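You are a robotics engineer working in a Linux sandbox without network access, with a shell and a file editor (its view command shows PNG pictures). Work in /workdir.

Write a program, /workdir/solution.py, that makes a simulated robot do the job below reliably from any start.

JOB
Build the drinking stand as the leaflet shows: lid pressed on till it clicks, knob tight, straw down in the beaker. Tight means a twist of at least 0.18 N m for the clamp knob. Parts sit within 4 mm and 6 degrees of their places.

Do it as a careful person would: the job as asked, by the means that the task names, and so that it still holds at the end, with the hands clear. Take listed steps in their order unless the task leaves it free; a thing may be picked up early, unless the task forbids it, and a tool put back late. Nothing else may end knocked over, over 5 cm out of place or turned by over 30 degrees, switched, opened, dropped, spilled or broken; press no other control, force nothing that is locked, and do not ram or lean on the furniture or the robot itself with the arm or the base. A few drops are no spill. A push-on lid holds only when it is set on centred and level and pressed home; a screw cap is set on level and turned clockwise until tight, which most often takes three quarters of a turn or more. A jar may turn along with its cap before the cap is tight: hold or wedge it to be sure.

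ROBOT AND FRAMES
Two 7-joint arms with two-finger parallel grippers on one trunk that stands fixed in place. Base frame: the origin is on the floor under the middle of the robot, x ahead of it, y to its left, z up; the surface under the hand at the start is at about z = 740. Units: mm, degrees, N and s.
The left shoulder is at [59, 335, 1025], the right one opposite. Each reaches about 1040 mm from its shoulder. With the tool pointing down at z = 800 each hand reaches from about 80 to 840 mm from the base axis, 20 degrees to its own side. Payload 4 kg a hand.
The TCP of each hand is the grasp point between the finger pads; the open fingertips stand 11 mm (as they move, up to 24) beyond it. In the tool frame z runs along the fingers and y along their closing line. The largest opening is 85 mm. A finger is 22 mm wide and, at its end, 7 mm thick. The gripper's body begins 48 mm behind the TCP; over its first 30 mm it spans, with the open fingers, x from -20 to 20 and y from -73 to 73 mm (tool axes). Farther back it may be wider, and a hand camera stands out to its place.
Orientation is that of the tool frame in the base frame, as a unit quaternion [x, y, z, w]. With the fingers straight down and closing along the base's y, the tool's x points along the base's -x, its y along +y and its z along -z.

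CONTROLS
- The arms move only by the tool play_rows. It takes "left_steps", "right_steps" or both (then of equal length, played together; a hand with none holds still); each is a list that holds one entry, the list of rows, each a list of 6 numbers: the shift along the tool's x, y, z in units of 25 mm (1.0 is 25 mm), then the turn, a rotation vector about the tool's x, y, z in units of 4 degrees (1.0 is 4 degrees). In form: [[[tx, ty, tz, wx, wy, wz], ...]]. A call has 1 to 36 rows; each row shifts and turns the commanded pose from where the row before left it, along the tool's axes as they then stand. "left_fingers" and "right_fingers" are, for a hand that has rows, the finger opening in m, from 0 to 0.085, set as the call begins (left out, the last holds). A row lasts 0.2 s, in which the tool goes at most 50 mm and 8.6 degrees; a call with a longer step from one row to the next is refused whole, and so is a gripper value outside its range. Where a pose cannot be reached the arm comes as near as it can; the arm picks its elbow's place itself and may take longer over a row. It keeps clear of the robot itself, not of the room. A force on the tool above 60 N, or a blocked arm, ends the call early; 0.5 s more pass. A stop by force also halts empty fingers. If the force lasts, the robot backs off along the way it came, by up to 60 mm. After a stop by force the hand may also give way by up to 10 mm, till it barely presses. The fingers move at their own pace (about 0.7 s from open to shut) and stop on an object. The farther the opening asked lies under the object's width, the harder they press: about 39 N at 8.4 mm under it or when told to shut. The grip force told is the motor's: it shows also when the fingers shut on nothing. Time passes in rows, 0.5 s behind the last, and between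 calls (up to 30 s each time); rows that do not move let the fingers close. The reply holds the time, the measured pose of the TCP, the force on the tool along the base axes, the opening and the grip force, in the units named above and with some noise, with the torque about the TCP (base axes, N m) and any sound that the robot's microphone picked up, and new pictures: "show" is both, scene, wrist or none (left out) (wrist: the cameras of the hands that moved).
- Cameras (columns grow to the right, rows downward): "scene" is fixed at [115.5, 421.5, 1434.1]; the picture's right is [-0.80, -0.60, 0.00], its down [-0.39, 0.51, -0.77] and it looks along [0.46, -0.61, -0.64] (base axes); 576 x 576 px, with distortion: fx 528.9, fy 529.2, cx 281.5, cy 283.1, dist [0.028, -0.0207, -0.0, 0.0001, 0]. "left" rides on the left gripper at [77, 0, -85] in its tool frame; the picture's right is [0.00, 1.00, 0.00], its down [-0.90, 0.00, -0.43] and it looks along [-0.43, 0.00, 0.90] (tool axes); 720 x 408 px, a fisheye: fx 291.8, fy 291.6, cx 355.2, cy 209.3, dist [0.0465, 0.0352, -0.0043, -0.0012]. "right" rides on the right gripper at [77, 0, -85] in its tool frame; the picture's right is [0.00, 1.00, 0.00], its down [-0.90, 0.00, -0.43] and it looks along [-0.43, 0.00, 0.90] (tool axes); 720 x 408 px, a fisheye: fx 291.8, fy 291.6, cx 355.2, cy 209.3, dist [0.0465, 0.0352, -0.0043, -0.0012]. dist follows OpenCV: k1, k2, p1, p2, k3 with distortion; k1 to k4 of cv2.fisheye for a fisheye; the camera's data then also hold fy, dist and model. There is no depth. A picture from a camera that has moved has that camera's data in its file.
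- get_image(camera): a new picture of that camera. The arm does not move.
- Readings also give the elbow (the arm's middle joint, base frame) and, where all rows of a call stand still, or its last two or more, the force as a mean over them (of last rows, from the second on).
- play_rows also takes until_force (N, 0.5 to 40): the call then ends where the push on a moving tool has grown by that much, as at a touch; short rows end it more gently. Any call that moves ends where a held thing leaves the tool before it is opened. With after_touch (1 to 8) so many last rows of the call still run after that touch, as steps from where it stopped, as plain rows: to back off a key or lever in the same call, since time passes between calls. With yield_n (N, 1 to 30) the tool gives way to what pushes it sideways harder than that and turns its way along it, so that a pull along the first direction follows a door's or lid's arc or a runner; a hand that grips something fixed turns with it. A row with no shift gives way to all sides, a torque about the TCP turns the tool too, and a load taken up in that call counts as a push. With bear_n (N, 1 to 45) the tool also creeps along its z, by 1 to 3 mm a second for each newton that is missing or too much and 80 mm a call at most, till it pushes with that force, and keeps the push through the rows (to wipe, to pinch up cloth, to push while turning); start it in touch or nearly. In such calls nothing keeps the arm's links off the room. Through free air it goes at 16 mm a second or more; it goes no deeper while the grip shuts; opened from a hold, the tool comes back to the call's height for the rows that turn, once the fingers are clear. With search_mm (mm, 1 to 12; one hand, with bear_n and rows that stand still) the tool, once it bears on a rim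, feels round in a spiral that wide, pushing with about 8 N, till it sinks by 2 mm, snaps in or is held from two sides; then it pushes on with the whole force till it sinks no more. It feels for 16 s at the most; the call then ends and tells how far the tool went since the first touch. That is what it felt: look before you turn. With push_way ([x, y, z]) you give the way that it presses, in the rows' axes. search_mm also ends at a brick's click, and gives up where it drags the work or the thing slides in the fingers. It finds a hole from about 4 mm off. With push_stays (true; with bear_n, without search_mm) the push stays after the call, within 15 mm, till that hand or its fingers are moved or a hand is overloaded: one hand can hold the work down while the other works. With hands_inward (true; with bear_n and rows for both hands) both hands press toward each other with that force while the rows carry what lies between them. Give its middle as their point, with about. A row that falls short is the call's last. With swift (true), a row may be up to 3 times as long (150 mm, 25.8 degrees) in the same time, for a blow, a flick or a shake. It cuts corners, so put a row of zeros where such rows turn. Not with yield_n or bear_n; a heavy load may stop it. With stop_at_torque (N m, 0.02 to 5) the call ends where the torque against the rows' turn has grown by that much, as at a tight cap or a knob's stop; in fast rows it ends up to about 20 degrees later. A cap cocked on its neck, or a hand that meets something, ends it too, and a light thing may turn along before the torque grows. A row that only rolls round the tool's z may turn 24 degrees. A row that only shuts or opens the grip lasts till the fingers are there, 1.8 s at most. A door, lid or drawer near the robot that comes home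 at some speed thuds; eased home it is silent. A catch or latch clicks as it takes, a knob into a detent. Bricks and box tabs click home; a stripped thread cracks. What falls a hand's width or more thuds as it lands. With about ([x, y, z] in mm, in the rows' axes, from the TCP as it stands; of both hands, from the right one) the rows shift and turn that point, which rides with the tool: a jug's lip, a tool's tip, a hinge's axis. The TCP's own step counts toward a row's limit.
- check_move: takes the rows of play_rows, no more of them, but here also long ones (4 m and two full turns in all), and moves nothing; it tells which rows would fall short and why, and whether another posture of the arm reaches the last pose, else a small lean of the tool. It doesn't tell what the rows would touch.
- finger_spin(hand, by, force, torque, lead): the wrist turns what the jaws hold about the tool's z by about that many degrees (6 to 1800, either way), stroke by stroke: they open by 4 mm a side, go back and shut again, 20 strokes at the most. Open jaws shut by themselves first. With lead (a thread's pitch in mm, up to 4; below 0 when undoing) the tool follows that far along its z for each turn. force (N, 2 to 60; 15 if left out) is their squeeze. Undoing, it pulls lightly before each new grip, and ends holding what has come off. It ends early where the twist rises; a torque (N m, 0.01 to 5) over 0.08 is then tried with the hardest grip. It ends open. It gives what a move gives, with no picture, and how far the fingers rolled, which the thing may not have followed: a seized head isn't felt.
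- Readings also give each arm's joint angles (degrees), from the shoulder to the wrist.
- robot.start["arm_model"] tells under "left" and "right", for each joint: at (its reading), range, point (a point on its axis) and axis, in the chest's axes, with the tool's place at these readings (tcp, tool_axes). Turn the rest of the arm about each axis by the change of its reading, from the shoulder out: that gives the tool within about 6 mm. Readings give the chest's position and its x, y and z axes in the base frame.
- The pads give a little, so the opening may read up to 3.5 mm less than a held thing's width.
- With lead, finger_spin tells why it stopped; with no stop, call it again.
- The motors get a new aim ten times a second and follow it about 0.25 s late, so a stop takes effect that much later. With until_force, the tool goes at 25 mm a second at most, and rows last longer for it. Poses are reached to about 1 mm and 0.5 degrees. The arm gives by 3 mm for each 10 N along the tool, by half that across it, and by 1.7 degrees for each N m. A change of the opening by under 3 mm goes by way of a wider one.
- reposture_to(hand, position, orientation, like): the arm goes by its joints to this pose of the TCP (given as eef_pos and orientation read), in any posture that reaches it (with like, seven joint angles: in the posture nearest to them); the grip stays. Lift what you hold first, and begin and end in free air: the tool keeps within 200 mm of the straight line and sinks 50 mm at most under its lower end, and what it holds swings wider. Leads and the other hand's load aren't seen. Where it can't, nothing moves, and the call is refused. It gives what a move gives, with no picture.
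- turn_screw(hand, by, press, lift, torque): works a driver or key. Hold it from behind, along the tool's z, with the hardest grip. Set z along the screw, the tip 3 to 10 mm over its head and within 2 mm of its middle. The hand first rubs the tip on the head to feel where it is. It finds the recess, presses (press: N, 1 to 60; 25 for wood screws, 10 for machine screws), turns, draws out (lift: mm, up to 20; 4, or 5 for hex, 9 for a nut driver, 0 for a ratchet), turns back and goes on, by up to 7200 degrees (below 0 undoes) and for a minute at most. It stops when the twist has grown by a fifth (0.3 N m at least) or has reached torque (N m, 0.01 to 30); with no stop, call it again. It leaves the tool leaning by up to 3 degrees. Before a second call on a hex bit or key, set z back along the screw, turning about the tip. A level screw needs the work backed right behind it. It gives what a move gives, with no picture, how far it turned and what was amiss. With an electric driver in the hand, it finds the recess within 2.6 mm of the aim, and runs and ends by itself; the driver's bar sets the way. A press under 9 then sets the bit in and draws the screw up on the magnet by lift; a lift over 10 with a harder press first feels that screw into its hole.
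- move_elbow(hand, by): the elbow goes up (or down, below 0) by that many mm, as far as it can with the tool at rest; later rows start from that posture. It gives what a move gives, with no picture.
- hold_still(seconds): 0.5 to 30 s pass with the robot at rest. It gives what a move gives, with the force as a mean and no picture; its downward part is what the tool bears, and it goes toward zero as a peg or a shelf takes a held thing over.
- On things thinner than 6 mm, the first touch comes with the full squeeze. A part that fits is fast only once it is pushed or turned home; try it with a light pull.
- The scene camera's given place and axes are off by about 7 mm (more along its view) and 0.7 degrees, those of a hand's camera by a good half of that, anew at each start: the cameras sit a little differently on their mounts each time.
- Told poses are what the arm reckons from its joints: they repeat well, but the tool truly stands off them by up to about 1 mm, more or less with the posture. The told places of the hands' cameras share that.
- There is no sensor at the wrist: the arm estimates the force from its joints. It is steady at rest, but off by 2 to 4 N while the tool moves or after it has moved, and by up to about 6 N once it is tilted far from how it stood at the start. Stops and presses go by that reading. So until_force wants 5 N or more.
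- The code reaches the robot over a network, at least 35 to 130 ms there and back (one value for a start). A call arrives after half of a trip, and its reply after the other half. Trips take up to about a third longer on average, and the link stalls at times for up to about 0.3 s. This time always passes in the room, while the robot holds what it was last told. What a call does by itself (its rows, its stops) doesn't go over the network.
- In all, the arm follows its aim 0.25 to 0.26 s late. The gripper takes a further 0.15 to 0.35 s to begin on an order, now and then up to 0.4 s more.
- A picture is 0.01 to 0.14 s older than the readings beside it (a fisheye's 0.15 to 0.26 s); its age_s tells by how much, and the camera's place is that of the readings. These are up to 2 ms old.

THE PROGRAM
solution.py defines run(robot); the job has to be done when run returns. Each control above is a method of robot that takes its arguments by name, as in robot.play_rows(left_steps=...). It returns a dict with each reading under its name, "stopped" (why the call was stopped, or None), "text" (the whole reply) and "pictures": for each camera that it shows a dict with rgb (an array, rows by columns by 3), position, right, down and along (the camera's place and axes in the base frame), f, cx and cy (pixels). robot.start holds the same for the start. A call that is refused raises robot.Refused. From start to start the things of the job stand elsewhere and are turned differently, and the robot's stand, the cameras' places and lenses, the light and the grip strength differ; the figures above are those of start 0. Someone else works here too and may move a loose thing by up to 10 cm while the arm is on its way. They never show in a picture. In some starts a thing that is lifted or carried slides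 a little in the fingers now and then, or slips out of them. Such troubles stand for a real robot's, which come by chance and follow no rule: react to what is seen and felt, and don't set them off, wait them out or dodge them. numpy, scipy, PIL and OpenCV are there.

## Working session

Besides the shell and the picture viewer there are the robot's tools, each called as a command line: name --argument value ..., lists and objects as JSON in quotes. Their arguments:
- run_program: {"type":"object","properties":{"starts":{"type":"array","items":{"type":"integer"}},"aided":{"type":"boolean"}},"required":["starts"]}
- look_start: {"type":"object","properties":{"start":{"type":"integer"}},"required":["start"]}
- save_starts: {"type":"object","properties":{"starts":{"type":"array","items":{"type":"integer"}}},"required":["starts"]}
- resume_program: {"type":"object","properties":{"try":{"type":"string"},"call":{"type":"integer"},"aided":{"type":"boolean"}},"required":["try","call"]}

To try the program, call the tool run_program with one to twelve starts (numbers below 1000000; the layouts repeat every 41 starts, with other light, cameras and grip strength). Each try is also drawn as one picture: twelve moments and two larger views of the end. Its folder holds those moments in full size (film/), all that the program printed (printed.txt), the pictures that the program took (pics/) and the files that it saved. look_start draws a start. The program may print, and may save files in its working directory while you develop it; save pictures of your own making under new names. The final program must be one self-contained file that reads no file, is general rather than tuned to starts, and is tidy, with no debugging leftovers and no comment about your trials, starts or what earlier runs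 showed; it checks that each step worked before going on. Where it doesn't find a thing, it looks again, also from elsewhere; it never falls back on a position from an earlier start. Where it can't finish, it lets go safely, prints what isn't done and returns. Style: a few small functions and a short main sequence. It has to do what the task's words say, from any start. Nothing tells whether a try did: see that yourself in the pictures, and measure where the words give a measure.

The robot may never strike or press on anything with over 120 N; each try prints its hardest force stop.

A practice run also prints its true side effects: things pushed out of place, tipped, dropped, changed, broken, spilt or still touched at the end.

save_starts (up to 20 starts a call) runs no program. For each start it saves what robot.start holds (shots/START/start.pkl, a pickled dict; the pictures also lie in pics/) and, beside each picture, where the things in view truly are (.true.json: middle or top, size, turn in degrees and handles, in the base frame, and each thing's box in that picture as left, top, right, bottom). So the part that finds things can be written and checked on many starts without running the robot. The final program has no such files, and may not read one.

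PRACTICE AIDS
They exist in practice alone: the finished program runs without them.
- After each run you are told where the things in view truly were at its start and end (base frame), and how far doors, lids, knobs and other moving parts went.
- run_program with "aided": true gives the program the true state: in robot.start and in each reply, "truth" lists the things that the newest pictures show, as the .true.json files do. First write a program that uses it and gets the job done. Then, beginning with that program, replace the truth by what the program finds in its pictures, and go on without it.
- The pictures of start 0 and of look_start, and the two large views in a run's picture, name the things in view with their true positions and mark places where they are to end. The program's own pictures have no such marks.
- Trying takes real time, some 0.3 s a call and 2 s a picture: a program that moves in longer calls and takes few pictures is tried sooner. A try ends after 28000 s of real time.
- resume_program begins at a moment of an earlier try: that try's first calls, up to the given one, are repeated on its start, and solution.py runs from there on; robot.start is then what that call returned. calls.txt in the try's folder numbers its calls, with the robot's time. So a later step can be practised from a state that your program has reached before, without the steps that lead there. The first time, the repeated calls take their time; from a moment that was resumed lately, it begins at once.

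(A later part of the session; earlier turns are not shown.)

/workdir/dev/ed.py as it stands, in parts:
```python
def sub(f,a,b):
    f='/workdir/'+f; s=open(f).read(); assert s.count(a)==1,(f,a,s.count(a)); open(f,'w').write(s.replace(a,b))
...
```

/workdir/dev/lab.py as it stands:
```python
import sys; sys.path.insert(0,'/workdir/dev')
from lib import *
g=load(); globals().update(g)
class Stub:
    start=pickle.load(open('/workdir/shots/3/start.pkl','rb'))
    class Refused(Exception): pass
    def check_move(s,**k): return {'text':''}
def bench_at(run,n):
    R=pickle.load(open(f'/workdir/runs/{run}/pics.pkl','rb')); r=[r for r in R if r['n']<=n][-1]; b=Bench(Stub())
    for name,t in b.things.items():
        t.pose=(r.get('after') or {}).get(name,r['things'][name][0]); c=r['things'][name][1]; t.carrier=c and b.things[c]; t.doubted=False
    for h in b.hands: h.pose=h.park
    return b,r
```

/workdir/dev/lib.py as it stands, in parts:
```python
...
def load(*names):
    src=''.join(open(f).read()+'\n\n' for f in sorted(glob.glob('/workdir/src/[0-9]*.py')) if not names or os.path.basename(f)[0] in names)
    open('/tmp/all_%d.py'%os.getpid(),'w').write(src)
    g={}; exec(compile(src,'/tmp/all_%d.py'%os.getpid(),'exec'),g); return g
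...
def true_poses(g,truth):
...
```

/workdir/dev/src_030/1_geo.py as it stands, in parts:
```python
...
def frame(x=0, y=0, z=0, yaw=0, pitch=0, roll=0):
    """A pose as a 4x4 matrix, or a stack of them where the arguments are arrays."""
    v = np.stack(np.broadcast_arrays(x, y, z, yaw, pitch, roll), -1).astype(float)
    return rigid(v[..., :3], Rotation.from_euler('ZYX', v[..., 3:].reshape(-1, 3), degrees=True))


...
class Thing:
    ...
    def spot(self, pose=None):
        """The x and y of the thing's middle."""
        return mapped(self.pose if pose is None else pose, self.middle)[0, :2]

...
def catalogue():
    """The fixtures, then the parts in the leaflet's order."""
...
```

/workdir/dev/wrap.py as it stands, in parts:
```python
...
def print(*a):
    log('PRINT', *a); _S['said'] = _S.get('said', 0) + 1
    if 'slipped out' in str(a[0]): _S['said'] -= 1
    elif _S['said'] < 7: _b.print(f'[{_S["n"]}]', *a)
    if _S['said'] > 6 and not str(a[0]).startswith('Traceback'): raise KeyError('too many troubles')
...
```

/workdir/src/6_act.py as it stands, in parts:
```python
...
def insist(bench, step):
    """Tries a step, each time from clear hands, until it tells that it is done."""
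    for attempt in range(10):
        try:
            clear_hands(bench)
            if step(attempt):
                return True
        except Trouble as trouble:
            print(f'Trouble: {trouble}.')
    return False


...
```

View /workdir/runs/030_start26/film.png

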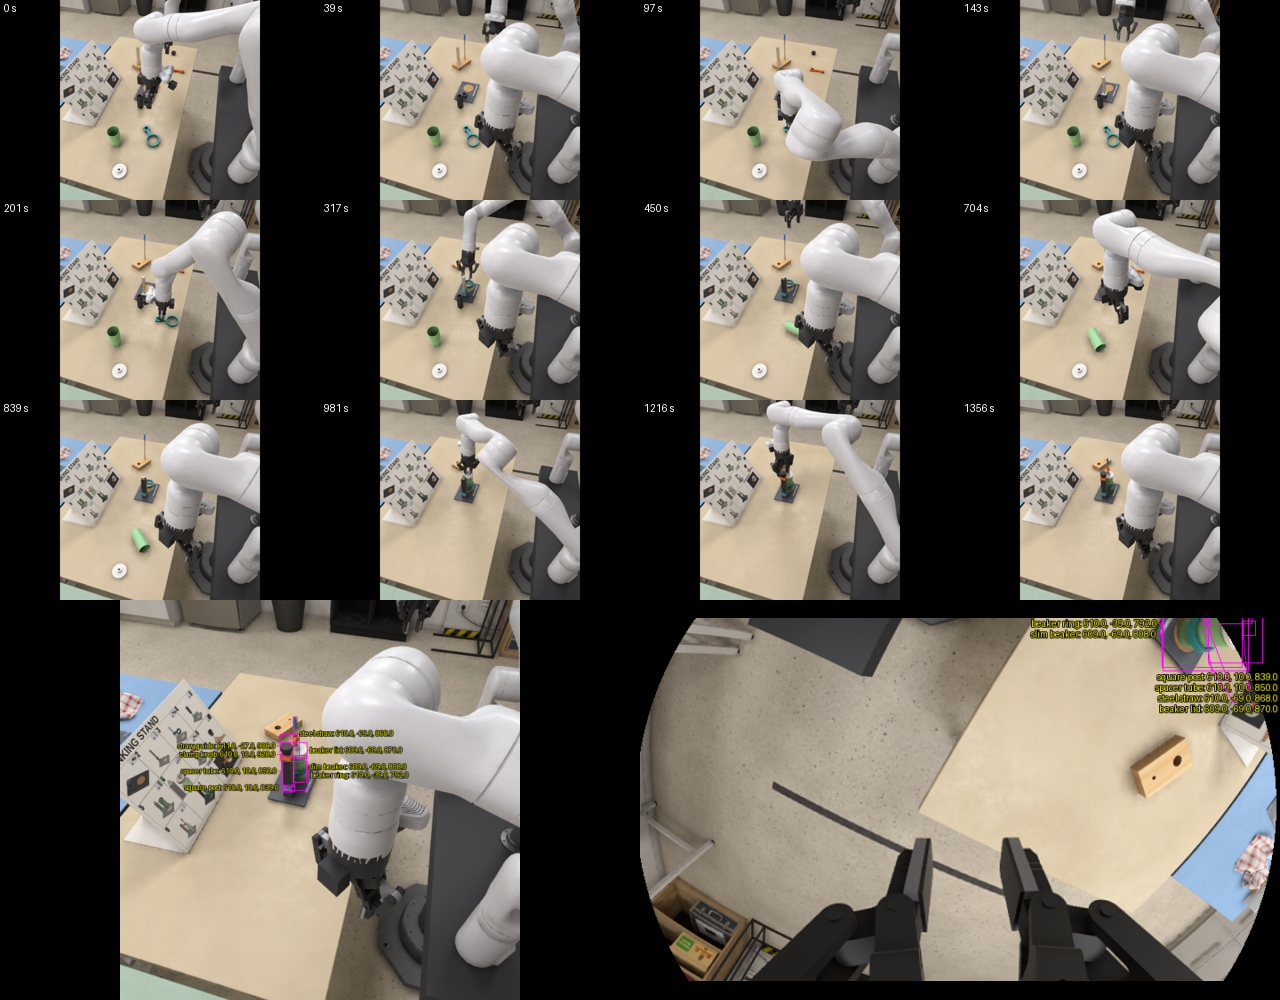

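```bash
cd /workdir; python3 - <<'E'
import cv2,numpy as np
N=['332_right','336_right','355_right','360_right','418_right','422_right','479_left','484_left','543_left','547_left']
I=[cv2.putText(cv2.resize(cv2.imread(f'runs/030_start26/pics/{n}.png'),None,fx=.7,fy=.7),n,(5,20),0,.6,(0,0,255),2) for n in N]
cv2.imwrite('/tmp/m.png',np.vstack([np.hstack(I[i:i+2]) for i in range(0,10,2)]))
E
sed -n '286,322p;368,381p;428,442p' runs/030_start26/calls.txt | awk '{printf "%s:%s:%s ", $1, $2, substr($4,1,4)}'
```

```text
286:502.1:chec 287:502.3:chec 288:508.8:play 289:510.0:hold 290:510.1:get_ 291:511.5:play 292:514.7:play 293:515.9:hold 294:516.0:get_ 295:517.9:play 296:519.9:play 297:520.0:chec 298:523.2:play 299:529.6:repo 300:530.5:chec 301:530.7:chec 302:537.1:play 303:538.3:hold 304:538.5:get_ 305:538.9:chec 306:542.0:play 307:548.0:repo 308:548.8:chec 309:549.0:chec 310:555.2:play 311:556.5:hold 312:556.6:get_ 313:557.8:play 314:561.1:play 315:562.4:hold 316:562.5:get_ 317:563.9:play 318:566.6:play 319:569.0:play 320:570.3:hold 321:572.7:play 322:573.5:play 368:668.2:chec 369:674.6:play 370:675.8:hold 371:676.0:get_ 372:677.7:play 373:681.0:play 374:682.3:hold 375:682.4:get_ 376:683.5:play 377:685.6:play 378:688.1:play 379:689.3:hold 380:691.5:play 381:692.4:play 428:792.4:play 429:793.6:hold 430:793.8:get_ 431:794.8:play 432:798.0:play 433:799.3:hold 434:799.4:get_ 435:800.3:play 436:802.4:play 437:804.0:play 438:805.1:chec 439:807.1:play 440:808.3:hold 441:810.7:play 442:811.6:play 
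```

View /tmp/m.png

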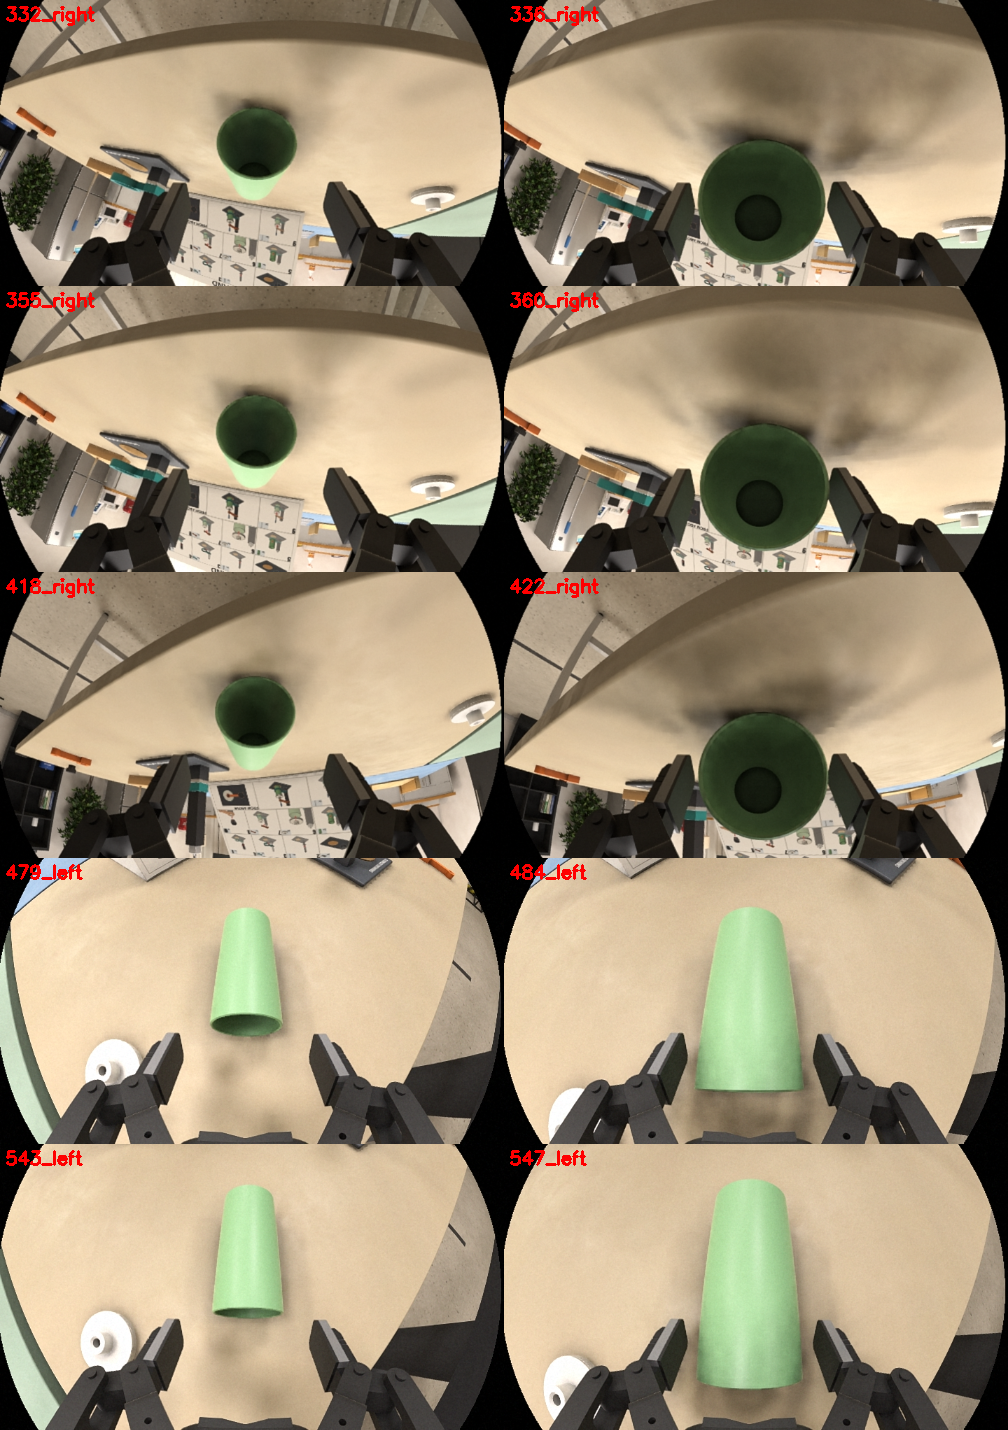

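```bash
cd /workdir; cat > solution.py <<'E'
import numpy as np
from scipy.spatial.transform import Rotation as R
def run(robot):
    r=robot.start; s='right'
    def p(t,r): print(t,r[s+'_eef_pos'],r[s+'_opening'],r[s+'_grip_force'],r[s+'_wrist_force'],r.get('stopped'),[(t['middle'] if 'middle' in t else t.get('centre'),t.get('tilt')) for t in r.get('truth') or [] if 'slim' in t['name']])
    p('start',r); M=R.from_quat(r[s+'_orientation']).as_matrix(); print(M.round(2).tolist())
    r=robot.play_rows(right_steps=[[[0]*6]*4],right_fingers=0,show='wrist'); p('shut',r)
    r=robot.hold_still(seconds=1); p('still',r)
    up=(M.T@[0,0,10/25]).tolist()
    for i in range(4):
        r=robot.play_rows(right_steps=[[up+[0,0,0]]*2],show='wrist'); p('up',r)
E
```

```text
(no output)
```

resume_program --try "030_start26" --call 317 --aided true

```text
start 26: the program ran to its end; ended at 575 s after 6 calls; force stops 0; side effects: none; picture: runs/033_start26/film.png
truly, at the start (base frame, mm): square post middle [747.0, -272.0, 831.0], turned -114.0 degrees; beaker ring middle [494.0, 262.0, 748.0], turned 134.0 degrees; spacer tube middle [611.0, 87.0, 790.0], turned -115.0 degrees; slim beaker middle [648.0, 342.0, 796.0], turned 4.0 degrees; straw guide middle [466.0, -300.0, 748.0], turned 179.0 degrees; steel straw middle [718.0, -333.0, 857.0], turned -114.0 degrees; beaker lid middle [577.0, 469.0, 752.0], turned -64.0 degrees; clamp knob middle [537.0, -500.0, 752.0], turned 169.0 degrees; stand base middle [610.0, -40.0, 759.0], turned -90.0 degrees; parts block middle [734.0, -299.0, 755.0], turned -114.0 degrees
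truly, at the end (base frame, mm): square post middle [610.0, 10.0, 839.0], turned 0.0 degrees; beaker ring middle [610.0, -39.0, 792.0], turned -90.0 degrees; spacer tube middle [609.0, 10.0, 850.0], turned -90.0 degrees; slim beaker middle [470.0, 204.0, 766.0], turned -112.0 degrees; straw guide middle [466.0, -300.0, 748.0], turned 179.0 degrees; steel straw middle [717.0, -333.0, 857.0], turned -114.0 degrees; beaker lid middle [577.0, 469.0, 752.0], turned -64.0 degrees; clamp knob middle [537.0, -500.0, 752.0], turned 169.0 degrees; stand base middle [610.0, -40.0, 759.0], turned -90.0 degrees
start [438.2, 230.7, 771.5] 79.2 0.1 [-0.3, 1.7, -0.7] None [([477.0, 223.0, 767.0], 88)]
[[-0.8, 0.29, 0.53], [0.11, 0.93, -0.35], [-0.6, -0.22, -0.77]]
shut [438.1, 230.5, 772.4] 56.8 20.9 [0.0, 1.5, -0.9] None [([475.0, 219.0, 766.0], 88)]
still [438.1, 230.5, 772.4] 56.8 20.3 [0.0, 1.3, -0.8] None [([475.0, 219.0, 766.0], 88)]
up [438.4, 230.8, 792.2] 56.8 21.2 [-0.1, 1.4, -1.4] None [([476.0, 219.0, 786.0], 88)]
up [439.3, 231.7, 819.3] 0.0 11.2 [0.3, 0.8, 9.3] stopped in row 2 (right hand): the held thing left the tool; the commanded pose is now the measured one [([470.0, 205.0, 766.0], 88)]
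up [438.5, 230.2, 829.8] 0.0 16.9 [0.6, 0.8, 0.5] stopped in row 2 (right hand): the held thing left the tool; the commanded pose is now the measured one [([470.0, 204.0, 766.0], 88)]
up [438.5, 230.2, 850.1] 0.0 17.1 [0.0, 0.8, -0.3] None [([470.0, 204.0, 766.0], 88)]
```

```bash
cd /workdir; cat > solution.py <<'E'
import numpy as np
from scipy.spatial.transform import Rotation as R
def run(robot):
    r=robot.start; s='right'
    def p(t,r): print(t,r[s+'_eef_pos'],r[s+'_opening'],r[s+'_grip_force'],r[s+'_wrist_force'],(r.get('stopped') or '')[30:50],[(t.get('centre'),t.get('tilt')) for t in r.get('truth') or [] if 'slim' in t['name']])
    M=R.from_quat(r[s+'_orientation']).as_matrix()
    up=(M.T@[0,0,4/25]).tolist()
    r=robot.play_rows(right_steps=[[[0]*6]*4],right_fingers=0,show='wrist'); p('shut',r)
    for i in range(12):
        r=robot.play_rows(right_steps=[[up+[0,0,0]]],show='wrist'); p('up',r)
        if r[s+'_opening']<30: break
E
```

```text
(no output)
```

resume_program --try "030_start26" --call 317 --aided true

```text
start 26: the program ran to its end; ended at 577 s after 13 calls; force stops 0; side effects: ds beaker is still touched; picture: runs/034_start26/film.png
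truly, at the start (base frame, mm): square post middle [747.0, -272.0, 831.0], turned -114.0 degrees; beaker ring middle [494.0, 262.0, 748.0], turned 134.0 degrees; spacer tube middle [611.0, 87.0, 790.0], turned -115.0 degrees; slim beaker middle [648.0, 342.0, 796.0], turned 4.0 degrees; straw guide middle [466.0, -300.0, 748.0], turned 179.0 degrees; steel straw middle [718.0, -333.0, 857.0], turned -114.0 degrees; beaker lid middle [577.0, 469.0, 752.0], turned -64.0 degrees; clamp knob middle [537.0, -500.0, 752.0], turned 169.0 degrees; stand base middle [610.0, -40.0, 759.0], turned -90.0 degrees; parts block middle [734.0, -299.0, 755.0], turned -114.0 degrees
truly, at the end (base frame, mm): square post middle [610.0, 10.0, 839.0], turned 0.0 degrees; beaker ring middle [610.0, -39.0, 792.0], turned -90.0 degrees; spacer tube middle [609.0, 10.0, 850.0], turned -90.0 degrees; slim beaker middle [476.0, 219.0, 814.0], turned 61.0 degrees; straw guide middle [466.0, -300.0, 748.0], turned 179.0 degrees; steel straw middle [717.0, -333.0, 857.0], turned -114.0 degrees; beaker lid middle [577.0, 469.0, 752.0], turned -64.0 degrees; clamp knob middle [537.0, -500.0, 752.0], turned 169.0 degrees; stand base middle [610.0, -40.0, 759.0], turned -90.0 degrees
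shut [438.1, 230.5, 772.4] 56.8 20.9 [0.0, 1.5, -0.9]  [([475.0, 219.0, 766.0], 88)]
up [439.1, 230.6, 776.1] 56.8 20.7 [-0.4, 1.3, -0.9]  [([476.0, 219.0, 770.0], 88)]
up [438.8, 230.4, 779.8] 56.8 20.7 [0.8, 1.4, -0.7]  [([476.0, 219.0, 774.0], 88)]
up [438.9, 230.4, 783.9] 56.8 20.9 [0.8, 1.5, -0.6]  [([476.0, 219.0, 778.0], 88)]
up [438.8, 230.5, 788.1] 56.8 20.9 [0.0, 2.1, -1.4]  [([476.0, 219.0, 782.0], 88)]
up [439.0, 230.5, 792.0] 56.8 20.6 [-0.6, 1.5, -1.2]  [([476.0, 219.0, 786.0], 88)]
up [438.8, 230.2, 796.0] 56.8 20.6 [-0.7, 1.5, -0.9]  [([476.0, 219.0, 790.0], 88)]
up [438.9, 230.3, 800.0] 56.8 20.5 [-0.5, 1.1, -0.7]  [([476.0, 219.0, 794.0], 88)]
up [438.9, 230.6, 804.4] 56.8 20.6 [-0.3, 0.6, -0.9]  [([476.0, 219.0, 798.0], 88)]
up [438.8, 230.3, 808.5] 56.8 20.8 [-0.6, 1.2, -1.0]  [([476.0, 219.0, 802.0], 88)]
up [438.8, 230.3, 812.4] 56.8 21.0 [0.1, 0.7, -0.6]  [([476.0, 219.0, 806.0], 88)]
up [438.9, 230.2, 816.5] 56.8 20.7 [0.0, 0.7, 0.0]  [([476.0, 219.0, 810.0], 88)]
up [438.8, 229.9, 820.4] 56.8 20.9 [-0.3, 1.1, -0.2]  [([476.0, 219.0, 814.0], 88)]
```

```bash
cd /workdir; cat > solution.py <<'E'
import numpy as np
from scipy.spatial.transform import Rotation as R
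def run(robot):
    r=robot.start; s='right'
    def p(t,r): print(t,r['clock'],r[s+'_eef_pos'],r[s+'_opening'],r[s+'_grip_force'],r[s+'_wrist_force'],(r.get('stopped') or '')[30:50],[(t.get('centre'),t.get('tilt')) for t in r.get('truth') or [] if 'slim' in t['name']])
    M=R.from_quat(r[s+'_orientation']).as_matrix()
    up=lambda d:(M.T@[0,0,d/25]).tolist()+[0,0,0]
    r=robot.play_rows(right_steps=[[[0]*6]*4],right_fingers=0,show='wrist'); p('shut',r)
    for i in range(12):
        r=robot.play_rows(right_steps=[[up(4)]])
    for i in range(6):
        r=robot.play_rows(right_steps=[[up(12 if i%2==0 else -12)]*5],show='wrist'); p('up',r)
        if r[s+'_opening']<30: break
E
```

```text
(no output)
```

resume_program --try "030_start26" --call 317 --aided true

```text
start 26: the program ran to its end; ended at 588 s after 19 calls; force stops 0; side effects: ds beaker is still touched; picture: runs/035_start26/film.png
truly, at the start (base frame, mm): square post middle [747.0, -272.0, 831.0], turned -114.0 degrees; beaker ring middle [494.0, 262.0, 748.0], turned 134.0 degrees; spacer tube middle [611.0, 87.0, 790.0], turned -115.0 degrees; slim beaker middle [648.0, 342.0, 796.0], turned 4.0 degrees; straw guide middle [466.0, -300.0, 748.0], turned 179.0 degrees; steel straw middle [718.0, -333.0, 857.0], turned -114.0 degrees; beaker lid middle [577.0, 469.0, 752.0], turned -64.0 degrees; clamp knob middle [537.0, -500.0, 752.0], turned 169.0 degrees; stand base middle [610.0, -40.0, 759.0], turned -90.0 degrees; parts block middle [734.0, -299.0, 755.0], turned -114.0 degrees
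truly, at the end (base frame, mm): square post middle [610.0, 10.0, 839.0], turned 0.0 degrees; beaker ring middle [610.0, -39.0, 792.0], turned -90.0 degrees; spacer tube middle [609.0, 10.0, 850.0], turned -90.0 degrees; slim beaker middle [474.0, 216.0, 806.0], turned 47.0 degrees; straw guide middle [466.0, -300.0, 748.0], turned 179.0 degrees; steel straw middle [717.0, -333.0, 857.0], turned -114.0 degrees; beaker lid middle [577.0, 469.0, 752.0], turned -64.0 degrees; clamp knob middle [537.0, -500.0, 752.0], turned 169.0 degrees; stand base middle [610.0, -40.0, 759.0], turned -90.0 degrees
shut 566.6 [438.1, 230.5, 772.4] 56.8 20.9 [0.0, 1.5, -0.9]  [([475.0, 219.0, 766.0], 88)]
up 578.9 [437.7, 231.0, 880.6] 56.0 19.2 [-0.6, 1.8, -1.2]  [([473.0, 217.0, 866.0], 88)]
up 580.5 [438.4, 230.5, 820.3] 56.0 18.9 [0.6, 1.0, -0.5]  [([474.0, 216.0, 806.0], 88)]
up 583.0 [438.0, 230.9, 879.2] 56.0 19.1 [-0.6, 0.6, -0.2]  [([473.0, 216.0, 865.0], 88)]
up 584.6 [437.8, 230.4, 819.2] 56.0 19.0 [0.7, 1.9, -0.4]  [([473.0, 216.0, 805.0], 88)]
up 586.2 [438.0, 230.2, 879.4] 56.0 19.2 [0.3, 1.4, -0.9]  [([473.0, 216.0, 865.0], 88)]
up 587.9 [438.5, 230.0, 819.9] 56.0 19.1 [0.5, 1.3, 0.4]  [([474.0, 216.0, 806.0], 88)]
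```

```bash
cd /workdir; cat > /tmp/e.py <<'E'
import sys; sys.path.insert(0,'/workdir/dev')
from lab import *
import cv2
for s in range(0,30):
    T={}
    for f in sorted(glob.glob(f'/workdir/shots/{s}/pics/*.true.json')): T.update(true_poses(g,json.load(open(f))['things']))
    c=(T['base']@frame(50))[:2,3]
    st=pickle.load(open(f'/workdir/shots/{s}/start.pkl','rb')); p=st['pictures']['scene']
    Rm=np.array([p['right'],p['down'],p['along']]); out=[]
    for y in (-350,-100,150):
        xs=np.arange(100,600,2.); P=(np.c_[xs,0*xs+y,0*xs+740]-p['position'])@Rm.T
        uv=cv2.projectPoints(P,np.zeros(3),np.zeros(3),np.array([[p['f'],0,p['cx']],[0,p['fy'],p['cy']],[0,0,1]]),np.array(p['dist']))[0][:,0]
        uv=np.clip(uv,0,575).astype(int); col=np.log(p['rgb'][uv[:,1],uv[:,0]]+4.); k=col[:,0]-col[:,2]; br=col.mean(1)
        ok=(k>.2)&(br>5.1); run=np.convolve(ok,np.ones(10),'valid')==10
        out.append(int(xs[run.argmax()]-c[0]) if run.any() else None)
    things=catalogue() if s==0 else things
    print(s,c.round(),out,'min part', min(round(things[n].spot(T[n])[0]-c[0]) for n in T))
E
python3 /tmp/e.py
```

```text
0 [ 560. -140.] [-350, -164, None] min part -149
1 [510. -40.] [-260, -258, -40] min part -169
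2 [ 510. -140.] [-242, None, -248] min part -172
3 [ 510. -140.] [-240, -132, -244] min part -179
4 [ 610. -190.] [-240, -238, -236] min part -204
5 [560. -40.] [None, None, None] min part -168
6 [560. -90.] [None, None, None] min part -164
7 [ 660. -190.] [None, None, None] min part -161
8 [560. -40.] [None, None, None] min part -173
9 [ 660. -190.] [-156, -170, -232] min part -156
10 [510. -40.] [-200, -260, -260] min part -170
11 [510. -90.] [-258, -122, -256] min part -166
12 [610.  10.] [-254, -228, None] min part -211
13 [610. -90.] [-256, -238, -252] min part -181
14 [ 560. -140.] [None, -150, -240] min part -198
15 [560.  10.] [-238, -238, -130] min part -206
16 [ 610. -190.] [None, -108, -104] min part -129
17 [ 460. -140.] [52, None, -124] min part -167
18 [510.  10.] [-260, -24, -90] min part -177
19 [ 560. -140.] [None, None, None] min part -182
20 [ 660. -140.] [-252, -252, -244] min part -166
21 [660.  10.] [-270, -264, -560] min part -138
22 [660.  10.] [-162, -180, -200] min part -136
23 [610.  10.] [-238, -236, -234] min part -159
24 [460. -90.] [10, -142, None] min part -180
25 [510. -40.] [-322, -324, -232] min part -166
26 [610. -40.] [-232, -234, -192] min part -144
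27 [ 510. -140.] [-252, 64, -246] min part -152
28 [510. -90.] [-254, None, -248] min part -161
29 [510. -40.] [6, None, -24] min part -169
```

```bash
cd /workdir; python3 - <<'E'
import sys; sys.path.insert(0,'dev')
from ed import *
sub('src/6_act.py',"    for attempt in range(10):","    for attempt in range(14):")
E
awk 'length>120' src/*.py; ./build.sh
```

```text
1324 lines
```

run_program --starts '[62,63,61,67]' --aided true

```text
start 62: the program ran to its end; ended at 860 s after 449 calls; force stops 0; side effects: none; picture: runs/036_start62/film.png
truly, at the start (base frame, mm): square post middle [752.0, -213.0, 831.0], turned -96.0 degrees; beaker ring middle [601.0, 289.0, 748.0], turned 169.0 degrees; spacer tube middle [639.0, 188.0, 790.0], turned -58.0 degrees; slim beaker middle [798.0, 152.0, 796.0], turned 180.0 degrees; straw guide middle [605.0, -268.0, 748.0], turned 15.0 degrees; steel straw middle [744.0, -280.0, 857.0], turned -96.0 degrees; beaker lid middle [756.0, 409.0, 752.0], turned -39.0 degrees; clamp knob middle [522.0, -30.0, 752.0], turned 116.0 degrees; stand base middle [660.0, 10.0, 759.0], turned -90.0 degrees; parts block middle [749.0, -243.0, 755.0], turned -96.0 degrees
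truly, at the end (base frame, mm): square post middle [660.0, 60.0, 839.0], turned 1.0 degrees; beaker ring middle [661.0, 11.0, 792.0], turned -90.0 degrees; spacer tube middle [660.0, 60.0, 850.0], turned 0.0 degrees; slim beaker middle [660.0, -19.0, 808.0], turned -105.0 degrees; straw guide middle [661.0, 23.0, 908.0], turned -89.0 degrees; steel straw middle [660.0, -19.0, 869.0], turned -60.0 degrees; beaker lid middle [660.0, -19.0, 870.0], turned -75.0 degrees; clamp knob middle [660.0, 60.0, 928.0], turned 104.0 degrees
po15.2 po21.2 po-1.6 ri-0.7 ri0.2 ri-0.3 ri-0.9 ri-0.1 sp-0.1 be-0.6 li1.4 gu-0.4 kn-0.2 st-0.1 | cpu 64

start 63: the program ran to its end; ended at 861 s after 441 calls; force stops 0; side effects: none; picture: runs/036_start63/film.png
truly, at the start (base frame, mm): square post middle [768.0, -251.0, 831.0], turned -73.0 degrees; beaker ring middle [524.0, 237.0, 748.0], turned 136.0 degrees; spacer tube middle [673.0, 241.0, 790.0], turned -86.0 degrees; slim beaker middle [730.0, 319.0, 796.0], turned 113.0 degrees; straw guide middle [572.0, -243.0, 748.0], turned -71.0 degrees; steel straw middle [787.0, -317.0, 857.0], turned -73.0 degrees; beaker lid middle [649.0, 427.0, 752.0], turned -89.0 degrees; clamp knob middle [544.0, -146.0, 752.0], turned -66.0 degrees; stand base middle [660.0, 10.0, 759.0], turned -90.0 degrees
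truly, at the end (base frame, mm): square post middle [660.0, 60.0, 839.0], turned 0.0 degrees; beaker ring middle [661.0, 11.0, 792.0], turned -89.0 degrees; spacer tube middle [660.0, 60.0, 850.0], turned -90.0 degrees; slim beaker middle [660.0, -19.0, 808.0], turned 63.0 degrees; straw guide middle [661.0, 23.0, 908.0], turned -90.0 degrees; steel straw middle [660.0, -18.0, 869.0], turned -30.0 degrees; beaker lid middle [660.0, -19.0, 870.0], turned -119.0 degrees; clamp knob middle [660.0, 60.0, 928.0], turned -73.0 degrees
po0.1 ri-0.0 ri-0.1 ri0.5 ri0.3 ri-0.1 sp-0.1 be-0.2 li1.7 gu-0.0 kn-0.4 st0.1 | cpu 62

start 61: the program ran to its end; ended at 1177 s after 594 calls; force stops 0; side effects: none; picture: runs/036_start61/film.png
truly, at the start (base frame, mm): square post middle [722.0, -380.0, 831.0], turned -95.0 degrees; beaker ring middle [666.0, 60.0, 748.0], turned 157.0 degrees; spacer tube middle [816.0, -3.0, 790.0], turned -64.0 degrees; slim beaker middle [721.0, 247.0, 796.0], turned -95.0 degrees; straw guide middle [521.0, -528.0, 748.0], turned 81.0 degrees; steel straw middle [715.0, -448.0, 857.0], turned -95.0 degrees; beaker lid middle [494.0, 7.0, 752.0], turned 6.0 degrees; clamp knob middle [623.0, -428.0, 752.0], turned 113.0 degrees; stand base middle [660.0, -140.0, 759.0], turned -90.0 degrees; parts block middle [719.0, -410.0, 755.0], turned -95.0 degrees
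truly, at the end (base frame, mm): square post middle [660.0, -90.0, 840.0], turned 0.0 degrees; beaker ring middle [660.0, -139.0, 792.0], turned -90.0 degrees; spacer tube middle [660.0, -90.0, 850.0], turned -90.0 degrees; slim beaker middle [658.0, -169.0, 808.0], turned 159.0 degrees; straw guide middle [660.0, -127.0, 908.0], turned -90.0 degrees; steel straw middle [659.0, -169.0, 869.0], turned -89.0 degrees; beaker lid middle [658.0, -169.0, 870.0], turned -42.0 degrees; clamp knob middle [660.0, -90.0, 928.0], turned 77.0 degrees
[313] Trouble: the ring is not where it was.
po27.4 po27.5 po25.1 po2.2 ri0.1 ri-0.2 ri-0.2 ri0.2 ri0.3 sp0.2 be0.0 li1.0 gu-0.4 kn-0.5 st0.0 | cpu 122

start 67: the program ran to its end; ended at 741 s after 348 calls; force stops 0; side effects: none; picture: runs/036_start67/film.png
truly, at the start (base frame, mm): square post middle [747.0, -271.0, 831.0], turned -114.0 degrees; beaker ring middle [494.0, 262.0, 748.0], turned 134.0 degrees; spacer tube middle [610.0, 87.0, 790.0], turned -115.0 degrees; slim beaker middle [648.0, 343.0, 796.0], turned 4.0 degrees; straw guide middle [466.0, -299.0, 748.0], turned 179.0 degrees; steel straw middle [718.0, -333.0, 857.0], turned -114.0 degrees; beaker lid middle [577.0, 469.0, 752.0], turned -64.0 degrees; clamp knob middle [537.0, -500.0, 752.0], turned 169.0 degrees; stand base middle [610.0, -40.0, 759.0], turned -90.0 degrees; parts block middle [734.0, -299.0, 755.0], turned -114.0 degrees
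truly, at the end (base frame, mm): square post middle [610.0, 10.0, 839.0], turned 2.0 degrees; beaker ring middle [612.0, -39.0, 792.0], turned -88.0 degrees; spacer tube middle [610.0, 10.0, 850.0], turned -88.0 degrees; slim beaker middle [611.0, -68.0, 808.0], turned -44.0 degrees; straw guide middle [611.0, -27.0, 908.0], turned -89.0 degrees; steel straw middle [612.0, -68.0, 868.0], turned -90.0 degrees; beaker lid middle [611.0, -68.0, 870.0], turned -116.0 degrees; clamp knob middle [610.0, 10.0, 928.0], turned -168.0 degrees
[179] Trouble: the beaker is not where it was.
po0.0 ri-0.0 ri0.1 sp0.1 be-0.3 li1.5 gu-0.5 kn-0.3 st-0.8 | cpu 52
```

```bash
cd /workdir; grep -h -E 'PLAN ring|check' runs/036_start62/log.txt | cut -c1-230 | head -30; echo; grep -h -E 'PLAN ring|check' runs/036_start61/log.txt | cut -c1-230 | head -30; echo; dev/L 036_start61 60 125 'at (left|right)|find' 200
```

```text
[101] PLAN ring left cost 51 onto None take [620.8 284.9 767.7 169.    0.    0. ] put [497.9 209.6 767.7 213.    0.    0. ]
[129] check right hand would fall short: row 9, 10, 11, 12, 13, 14, 15, 16 (row 9: joint 4 at its end (1 is at the shoulder); short by 22.0 mm and 23.0 degrees; another posture of the arm reaches the last pose)
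[130] check right hand would fall short: row 9, 10, 11, 12, 13, 14, 15, 16 (row 9: joint 4 at its end (1 is at the shoulder); short by 22.0 mm and 23.0 degrees; another posture of the arm reaches the last pose)
[131] check right hand would fall short: row 9, 10, 11, 12, 13, 14, 15, 16 (row 9: joint 4 at its end (1 is at the shoulder); short by 13.0 mm and 14.0 degrees; another posture of the arm reaches the last pose)
[132] check right hand would fall short: row 9, 10, 11, 12, 13, 14, 15, 16 (row 9: joint 4 at its end (1 is at the shoulder); short by 14.0 mm and 15.0 degrees; another posture of the arm reaches the last pose)
[133] check right hand would fall short: row 9, 10, 11, 12, 13, 14, 15, 16 (row 9: joint 4 at its end (1 is at the shoulder); short by 14.0 mm and 16.0 degrees; another posture of the arm reaches the last pose)
[134] check right hand would fall short: row 9, 10, 11, 12, 13, 14, 15, 16 (row 9: joint 4 at its end (1 is at the shoulder); short by 14.0 mm and 15.0 degrees; another posture of the arm reaches the last pose)
[135] PLAN ring left cost 55 onto None take [497.6 209.4 767.7 212.9   0.   -0. ] put [499.1  86.8 767.7 138.    0.    0. ]
[163] check right hand would fall short: row 8, 9, 10, 11, 12, 13 (row 8: joint 4, 6 at its end (1 is at the shoulder); short by 28.0 mm and 27.0 degrees; another posture of the arm reaches the last pose)
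[164] check right hand would fall short: row 8, 9, 10, 11, 12, 13, 14 (row 8: joint 6 at its end (1 is at the shoulder); short by 31.0 mm and 30.0 degrees; another posture of the arm reaches the last pose)
[165] check right hand would fall short: row 8, 9, 10, 11, 12, 13, 14 (row 8: joint 4, 6 at its end (1 is at the shoulder); short by 7.0 mm and 7.0 degrees; another posture of the arm reaches the last pose)
[166] check right hand would fall short: row 8, 9, 10, 11, 12 (row 8: joint 4, 6 at its end (1 is at the shoulder); short by 7.0 mm and 7.0 degrees; another posture of the arm reaches the last pose)
[167] check right hand would fall short: row 8, 9, 10, 11, 12, 13, 14 (row 8: joint 4, 6 at its end (1 is at the shoulder); short by 7.0 mm and 7.0 degrees; another posture of the arm reaches the last pose)
[168] check right hand would fall short: row 8, 9, 10, 11, 12, 13, 14 (row 8: joint 4, 6 at its end (1 is at the shoulder); short by 8.0 mm and 8.0 degrees; another posture of the arm reaches the last pose)
[169] PLAN ring left cost 51 onto None take [496.9  89.4 767.7 138.    0.    0. ] put [514.6 101.1 767.7 139.4   0.    0. ]
[197] check right hand would fall short: row 8, 9, 10, 11, 12, 13, 14 (row 8: joint 4 at its end (1 is at the shoulder); short by 35.0 mm and 36.0 degrees; another posture of the arm reaches the last pose)
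[198] check right hand would fall short: row 8, 9, 10, 11, 12, 13, 14 (row 8: joint 4 at its end (1 is at the shoulder); short by 35.0 mm and 36.0 degrees; another posture of the arm reaches the last pose)
[199] check right hand would fall short: row 8, 9, 10, 11, 12 (row 8: joint 4, 5, 6 at its end (1 is at the shoulder); short by 12.0 mm and 12.0 degrees; another posture of the arm reaches the last pose)
[200] check right hand would fall short: row 8, 9, 10, 11, 12, 13, 14 (row 8: joint 4 at its end (1 is at the shoulder); short by 15.0 mm and 16.0 degrees; another posture of the arm reaches the last pose)
[201] check right hand would fall short: row 8, 9, 10, 11 (row 8: joint 4, 6 at its end (1 is at the shoulder); short by 12.0 mm and 12.0 degrees; another posture of the arm reaches the last pose)
[202] check right hand would fall short: row 8, 9, 10, 11, 12 (row 8: joint 4, 6 at its end (1 is at the shoulder); short by 12.0 mm and 12.0 degrees; another posture of the arm reaches the last pose)
[203] PLAN ring left cost 55 onto None take [517.9  98.6 767.7 139.6   0.    0. ] put [ 479.1 -173.5  767.7   63.6    0.     0. ]
[231] PLAN ring right cost 32 onto post take [ 482.9 -166.1  767.8 -116.   -30.    -0. ] put [ 660.1   23.2  811.8 -269.9  -30.     0. ]

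[106] check right hand would fall short: row 8, 9, 10, 11, 12, 13, 14, 15 (row 8: joint 4 at its end (1 is at the shoulder); short by 30.0 mm and 32.0 degrees; another posture of the arm reaches the last pose)
[107] check right hand would fall short: row 8, 9, 10, 11, 12, 13, 14, 15 (row 8: joint 4 at its end (1 is at the shoulder); short by 29.0 mm and 31.0 degrees; another posture of the arm reaches the last pose)
[108] check right hand would fall short: row 8, 9, 10, 11, 12, 13, 14 (row 8: joint 4 at its end (1 is at the shoulder); short by 25.0 mm and 26.0 degrees; another posture of the arm reaches the last pose)
[109] check right hand would fall short: row 8, 9, 10, 11, 12, 13, 14 (row 8: joint 4 at its end (1 is at the shoulder); short by 25.0 mm and 27.0 degrees; another posture of the arm reaches the last pose)
[110] check right hand would fall short: row 8, 9, 10, 11, 12, 13, 14 (row 8: joint 4 at its end (1 is at the shoulder); short by 26.0 mm and 28.0 degrees; another posture of the arm reaches the last pose)
[111] check right hand would fall short: row 8, 9, 10, 11, 12, 13, 14 (row 8: joint 4 at its end (1 is at the shoulder); short by 25.0 mm and 27.0 degrees; another posture of the arm reaches the last pose)
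[112] PLAN ring left cost 51 onto None take [681.2  54.5 767.7 157.6  -0.   -0. ] put [527.5 112.8 767.7 138.5   0.    0. ]
[140] check right hand would fall short: row 8, 9, 10, 11, 12, 13, 14 (row 8: joint 4, 6 at its end (1 is at the shoulder); short by 46.0 mm and 33.0 degrees; another posture of the arm reaches the last pose)
[141] check right hand would fall short: row 8, 9, 10, 11, 12, 13, 14 (row 8: joint 4, 6 at its end (1 is at the shoulder); short by 47.0 mm and 33.0 degrees; another posture of the arm reaches the last pose)
[142] check right hand would fall short: row 9, 10, 11 (row 9: joint 4, 6 at its end (1 is at the shoulder); short by 48.0 mm and 34.0 degrees; another posture of the arm reaches the last pose)
[143] check right hand would fall short: row 9, 10, 11 (row 9: joint 4, 6 at its end (1 is at the shoulder); short by 50.0 mm and 36.0 degrees; another posture of the arm reaches the last pose)
[144] check right hand would fall short: row 9, 10, 11 (row 9: joint 4, 6 at its end (1 is at the shoulder); short by 47.0 mm and 34.0 degrees; another posture of the arm reaches the last pose)
[145] check right hand would fall short: row 9, 10 (row 9: joint 4, 6 at its end (1 is at the shoulder); short by 42.0 mm and 31.0 degrees; another posture of the arm reaches the last pose)
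[146] PLAN ring left cost 54 onto None take [527.9 113.4 767.7 138.1   0.   -0. ] put [639.3  50.7 767.7 174.9   0.    0. ]
[174] check right hand would fall short: row 8, 9, 10, 11, 12, 13, 14, 15 (row 8: joint 4 at its end (1 is at the shoulder); short by 3.0 mm and 4.0 degrees; another posture of the arm reaches the last pose)
[175] check right hand would fall short: row 8, 9, 10, 11, 12, 13, 14, 15 (row 8: joint 4 at its end (1 is at the shoulder); short by 3.0 mm and 4.0 degrees; another posture of the arm reaches the last pose)
[176] check right hand would fall short: row 9, 10, 11, 12, 13 (row 9: joint 4 at its end (1 is at the shoulder); short by 25.0 mm and 29.0 degrees; another posture of the arm reaches the last pose)
[177] check right hand would fall short: row 9, 10, 11, 12, 13 (row 9: joint 4 at its end (1 is at the shoulder); short by 25.0 mm and 29.0 degrees; another posture of the arm reaches the last pose)
[178] check right hand would fall short: row 9, 10, 11, 12, 13 (row 9: joint 4 at its end (1 is at the shoulder); short by 26.0 mm and 31.0 degrees; another posture of the arm reaches the last pose)
[179] check right hand would fall short: row 9, 10, 11, 12, 13 (row 9: joint 4 at its end (1 is at the shoulder); short by 25.0 mm and 29.0 degrees; another posture of the arm reaches the last pose)
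[180] PLAN ring left cost 54 onto None take [643.3  50.3 767.7 174.7   0.    0. ] put [535.8 207.  767.7 157.4   0.    0. ]
[208] check right hand would fall short: row 7, 8, 9, 10, 11, 12, 13, 14, 15 (row 7: joint 4 at its end (1 is at the shoulder); short by 11.0 mm and 7.0 degrees; another posture of the arm reaches the last pose)
[209] check right hand would fall short: row 7, 8, 9, 10, 11, 12, 13, 14, 15 (row 7: joint 4 at its end (1 is at the shoulder); short by 11.0 mm and 7.0 degrees; another posture of the arm reaches the last pose)
[210] check right hand would fall short: row 8, 9, 10, 11, 12 (row 8: joint 4 at its end (1 is at the shoulder); short by 48.0 mm and 31.0 degrees; another posture of the arm reaches the last pose)
[211] check right hand would fall short: row 8, 9, 10, 11, 12 (row 8: joint 4 at its end (1 is at the shoulder); short by 48.0 mm and 31.0 degrees; another posture of the arm reaches the last pose)
[212] check right hand would fall short: row 8, 9, 10, 11, 12, 13 (row 8: joint 4 at its end (1 is at the shoulder); short by 49.0 mm and 32.0 degrees; another posture of the arm reaches the last pose)
[213] check right hand would fall short: row 8, 9, 10, 11, 12, 13 (row 8: joint 4 at its end (1 is at the shoulder); short by 48.0 mm and 31.0 degrees; another posture of the arm reaches the last pose)
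[214] PLAN ring left cost 61 onto None take [533.1 208.2 767.7 157.    0.    0. ] put [672.1  56.2 767.7 176.8   0.    0. ]
[275] check right hand would fall short: row 8, 9, 10, 11, 12, 13, 14, 15 (row 8: joint 4 at its end (1 is at the shoulder); short by 21.0 mm and 19.0 degrees; another posture of the arm reaches the last pose)
[276] check right hand would fall short: row 8, 9, 10, 11, 12, 13, 14, 15 (row 8: joint 4 at its end (1 is at the shoulder); short by 21.0 mm and 19.0 degrees; another posture of the arm reaches the last pose)

[60] PLAN post right cost 11 onto base take [ 715.9 -379.3 878.4 -185.1 40. 0. ] put [659.6 -95.6 886.4 -89.8 40. -0. ]
[64] see post 1.39/0.78 n163 ERR [ 1.2 -0.2 0.2] yaw -1.1 
[64] see block 1.34/0.75 n135 ERR [ 1.3 0. -0.2] yaw -0.5 
[68] see post 1.13/0.50 n36 ERR [ 0.4 -0. 0.2] yaw -0.7 
[68] see block 1.39/0.80 n78 ERR [ 1.3 0. -0.2] yaw -0.5 
[75] see post held 0.79/0.28 0.79/0.28 0.97/0.48 0.97/0.48 0.96/0.58 n20 ERR [ 0.2 1.4 -0.2] yaw -0.5 tilt1 slid 4.2
[75] see base 1.07/0.83 n62 ERR [-0.3 0.5 -0. ] yaw 0.2 
[78] see post held 1.05/0.56 0.99/0.60 1.06/0.63 1.08/0.63 0.99/0.56 n20 ERR [ 0. -1. 1.7] yaw 0.2 slid 5.0
[78] see base 0.99/0.78 n65 ERR [-0.3 0.5 -0. ] yaw 0.2 
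[80] play_rows right [660. -94.3 913.9] op 16.0 F [1.1, -1.6, -0.5] TOUCH []
[80] lower post 27.4
[83] see post held 0.89/0.36 1.09/0.58 1.10/0.62 0.85/0.38 1.04/0.57 n20 ERR [-0.5 -0.8 2. ] yaw 0.0 tilt1 slid 0.1
[83] see base 1.01/0.79 n58 ERR [-0.3 0.5 -0. ] yaw 0.2 
[85] play_rows right [658.9 -92.3 914. ] op 16.0 F [1.7, -1.1, -1.1] TOUCH []
[85] lower post 27.5
[88] see post held 0.88/0.37 1.07/0.58 1.12/0.62 1.02/0.63 0.96/0.57 n20 ERR [-0.4 -0.8 2.2] yaw 0.1 tilt1 slid 0.1
[88] see base 1.03/0.78 n56 ERR [-0.3 0.5 -0. ] yaw 0.2 
[90] play_rows right [660.5 -94.6 911.7] op 16.0 F [0.4, -0.8, -2.6] TOUCH []
[90] lower post 25.1
[93] see post held 0.96/0.44 0.96/0.45 1.02/0.52 1.06/0.53 1.09/0.58 n20 ERR [-0.2 0.9 -2.8] yaw 0.5 slid 5.3
[93] see base 0.88/0.71 n57 ERR [-0.3 0.5 -0. ] yaw 0.2 
[96] see post held 1.11/0.61 1.08/0.58 1.09/0.60 1.08/0.58 1.10/0.60 n20 ERR [0.3 0.1 1.8] yaw 0.1 tilt1 slid 5.0
[96] see base 1.02/0.81 n66 ERR [-0.3 0.5 -0. ] yaw 0.2 
[98] play_rows right [660.1 -95.7 888.7] op 16.0 F [-2.1, -0.1, 1.2] TOUCH []
[98] lower post 2.2
[102] see base 1.20/0.90 n194 ERR [-0.4 0.6 -0. ] yaw 0.1 
[102] seated post True 0.99/0.71 n163 ERR [-0.3 0.8 0.2] yaw 0.2 rel [-0. 0.2 0. 0. -0. 0.1]
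[105] reposture_to right [ 350. -470.2 1100.3] op 38.4 F [0.5, 1.3, -3.1] []
[106] check right hand would fall short: row 8, 9, 10, 11, 12, 13, 14, 15 (row 8: joint 4 at its end (1 is at the shoulder); short by 30.0 mm and 32.0 degrees; another posture of the arm reaches the l
[107] check right hand would fall short: row 8, 9, 10, 11, 12, 13, 14, 15 (row 8: joint 4 at its end (1 is at the shoulder); short by 29.0 mm and 31.0 degrees; another posture of the arm reaches the l
[108] check right hand would fall short: row 8, 9, 10, 11, 12, 13, 14 (row 8: joint 4 at its end (1 is at the shoulder); short by 25.0 mm and 26.0 degrees; another posture of the arm reaches the last 
[109] check right hand would fall short: row 8, 9, 10, 11, 12, 13, 14 (row 8: joint 4 at its end (1 is at the shoulder); short by 25.0 mm and 27.0 degrees; another posture of the arm reaches the last 
[110] check right hand would fall short: row 8, 9, 10, 11, 12, 13, 14 (row 8: joint 4 at its end (1 is at the shoulder); short by 26.0 mm and 28.0 degrees; another posture of the arm reaches the last 
[111] check right hand would fall short: row 8, 9, 10, 11, 12, 13, 14 (row 8: joint 4 at its end (1 is at the shoulder); short by 25.0 mm and 27.0 degrees; another posture of the arm reaches the last 
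[112] PLAN ring left cost 51 onto None take [681.2 54.5 767.7 157.6 -0. -0. ] put [527.5 112.8 767.7 138.5 0. 0. ]
[116] see ring 1.50/0.74 n270 ERR [-0. -0.2 -0. ] yaw 0.4 
[120] see ring 1.50/0.78 n216 ERR [-0.2 0.1 -0. ] yaw 0.4 
```

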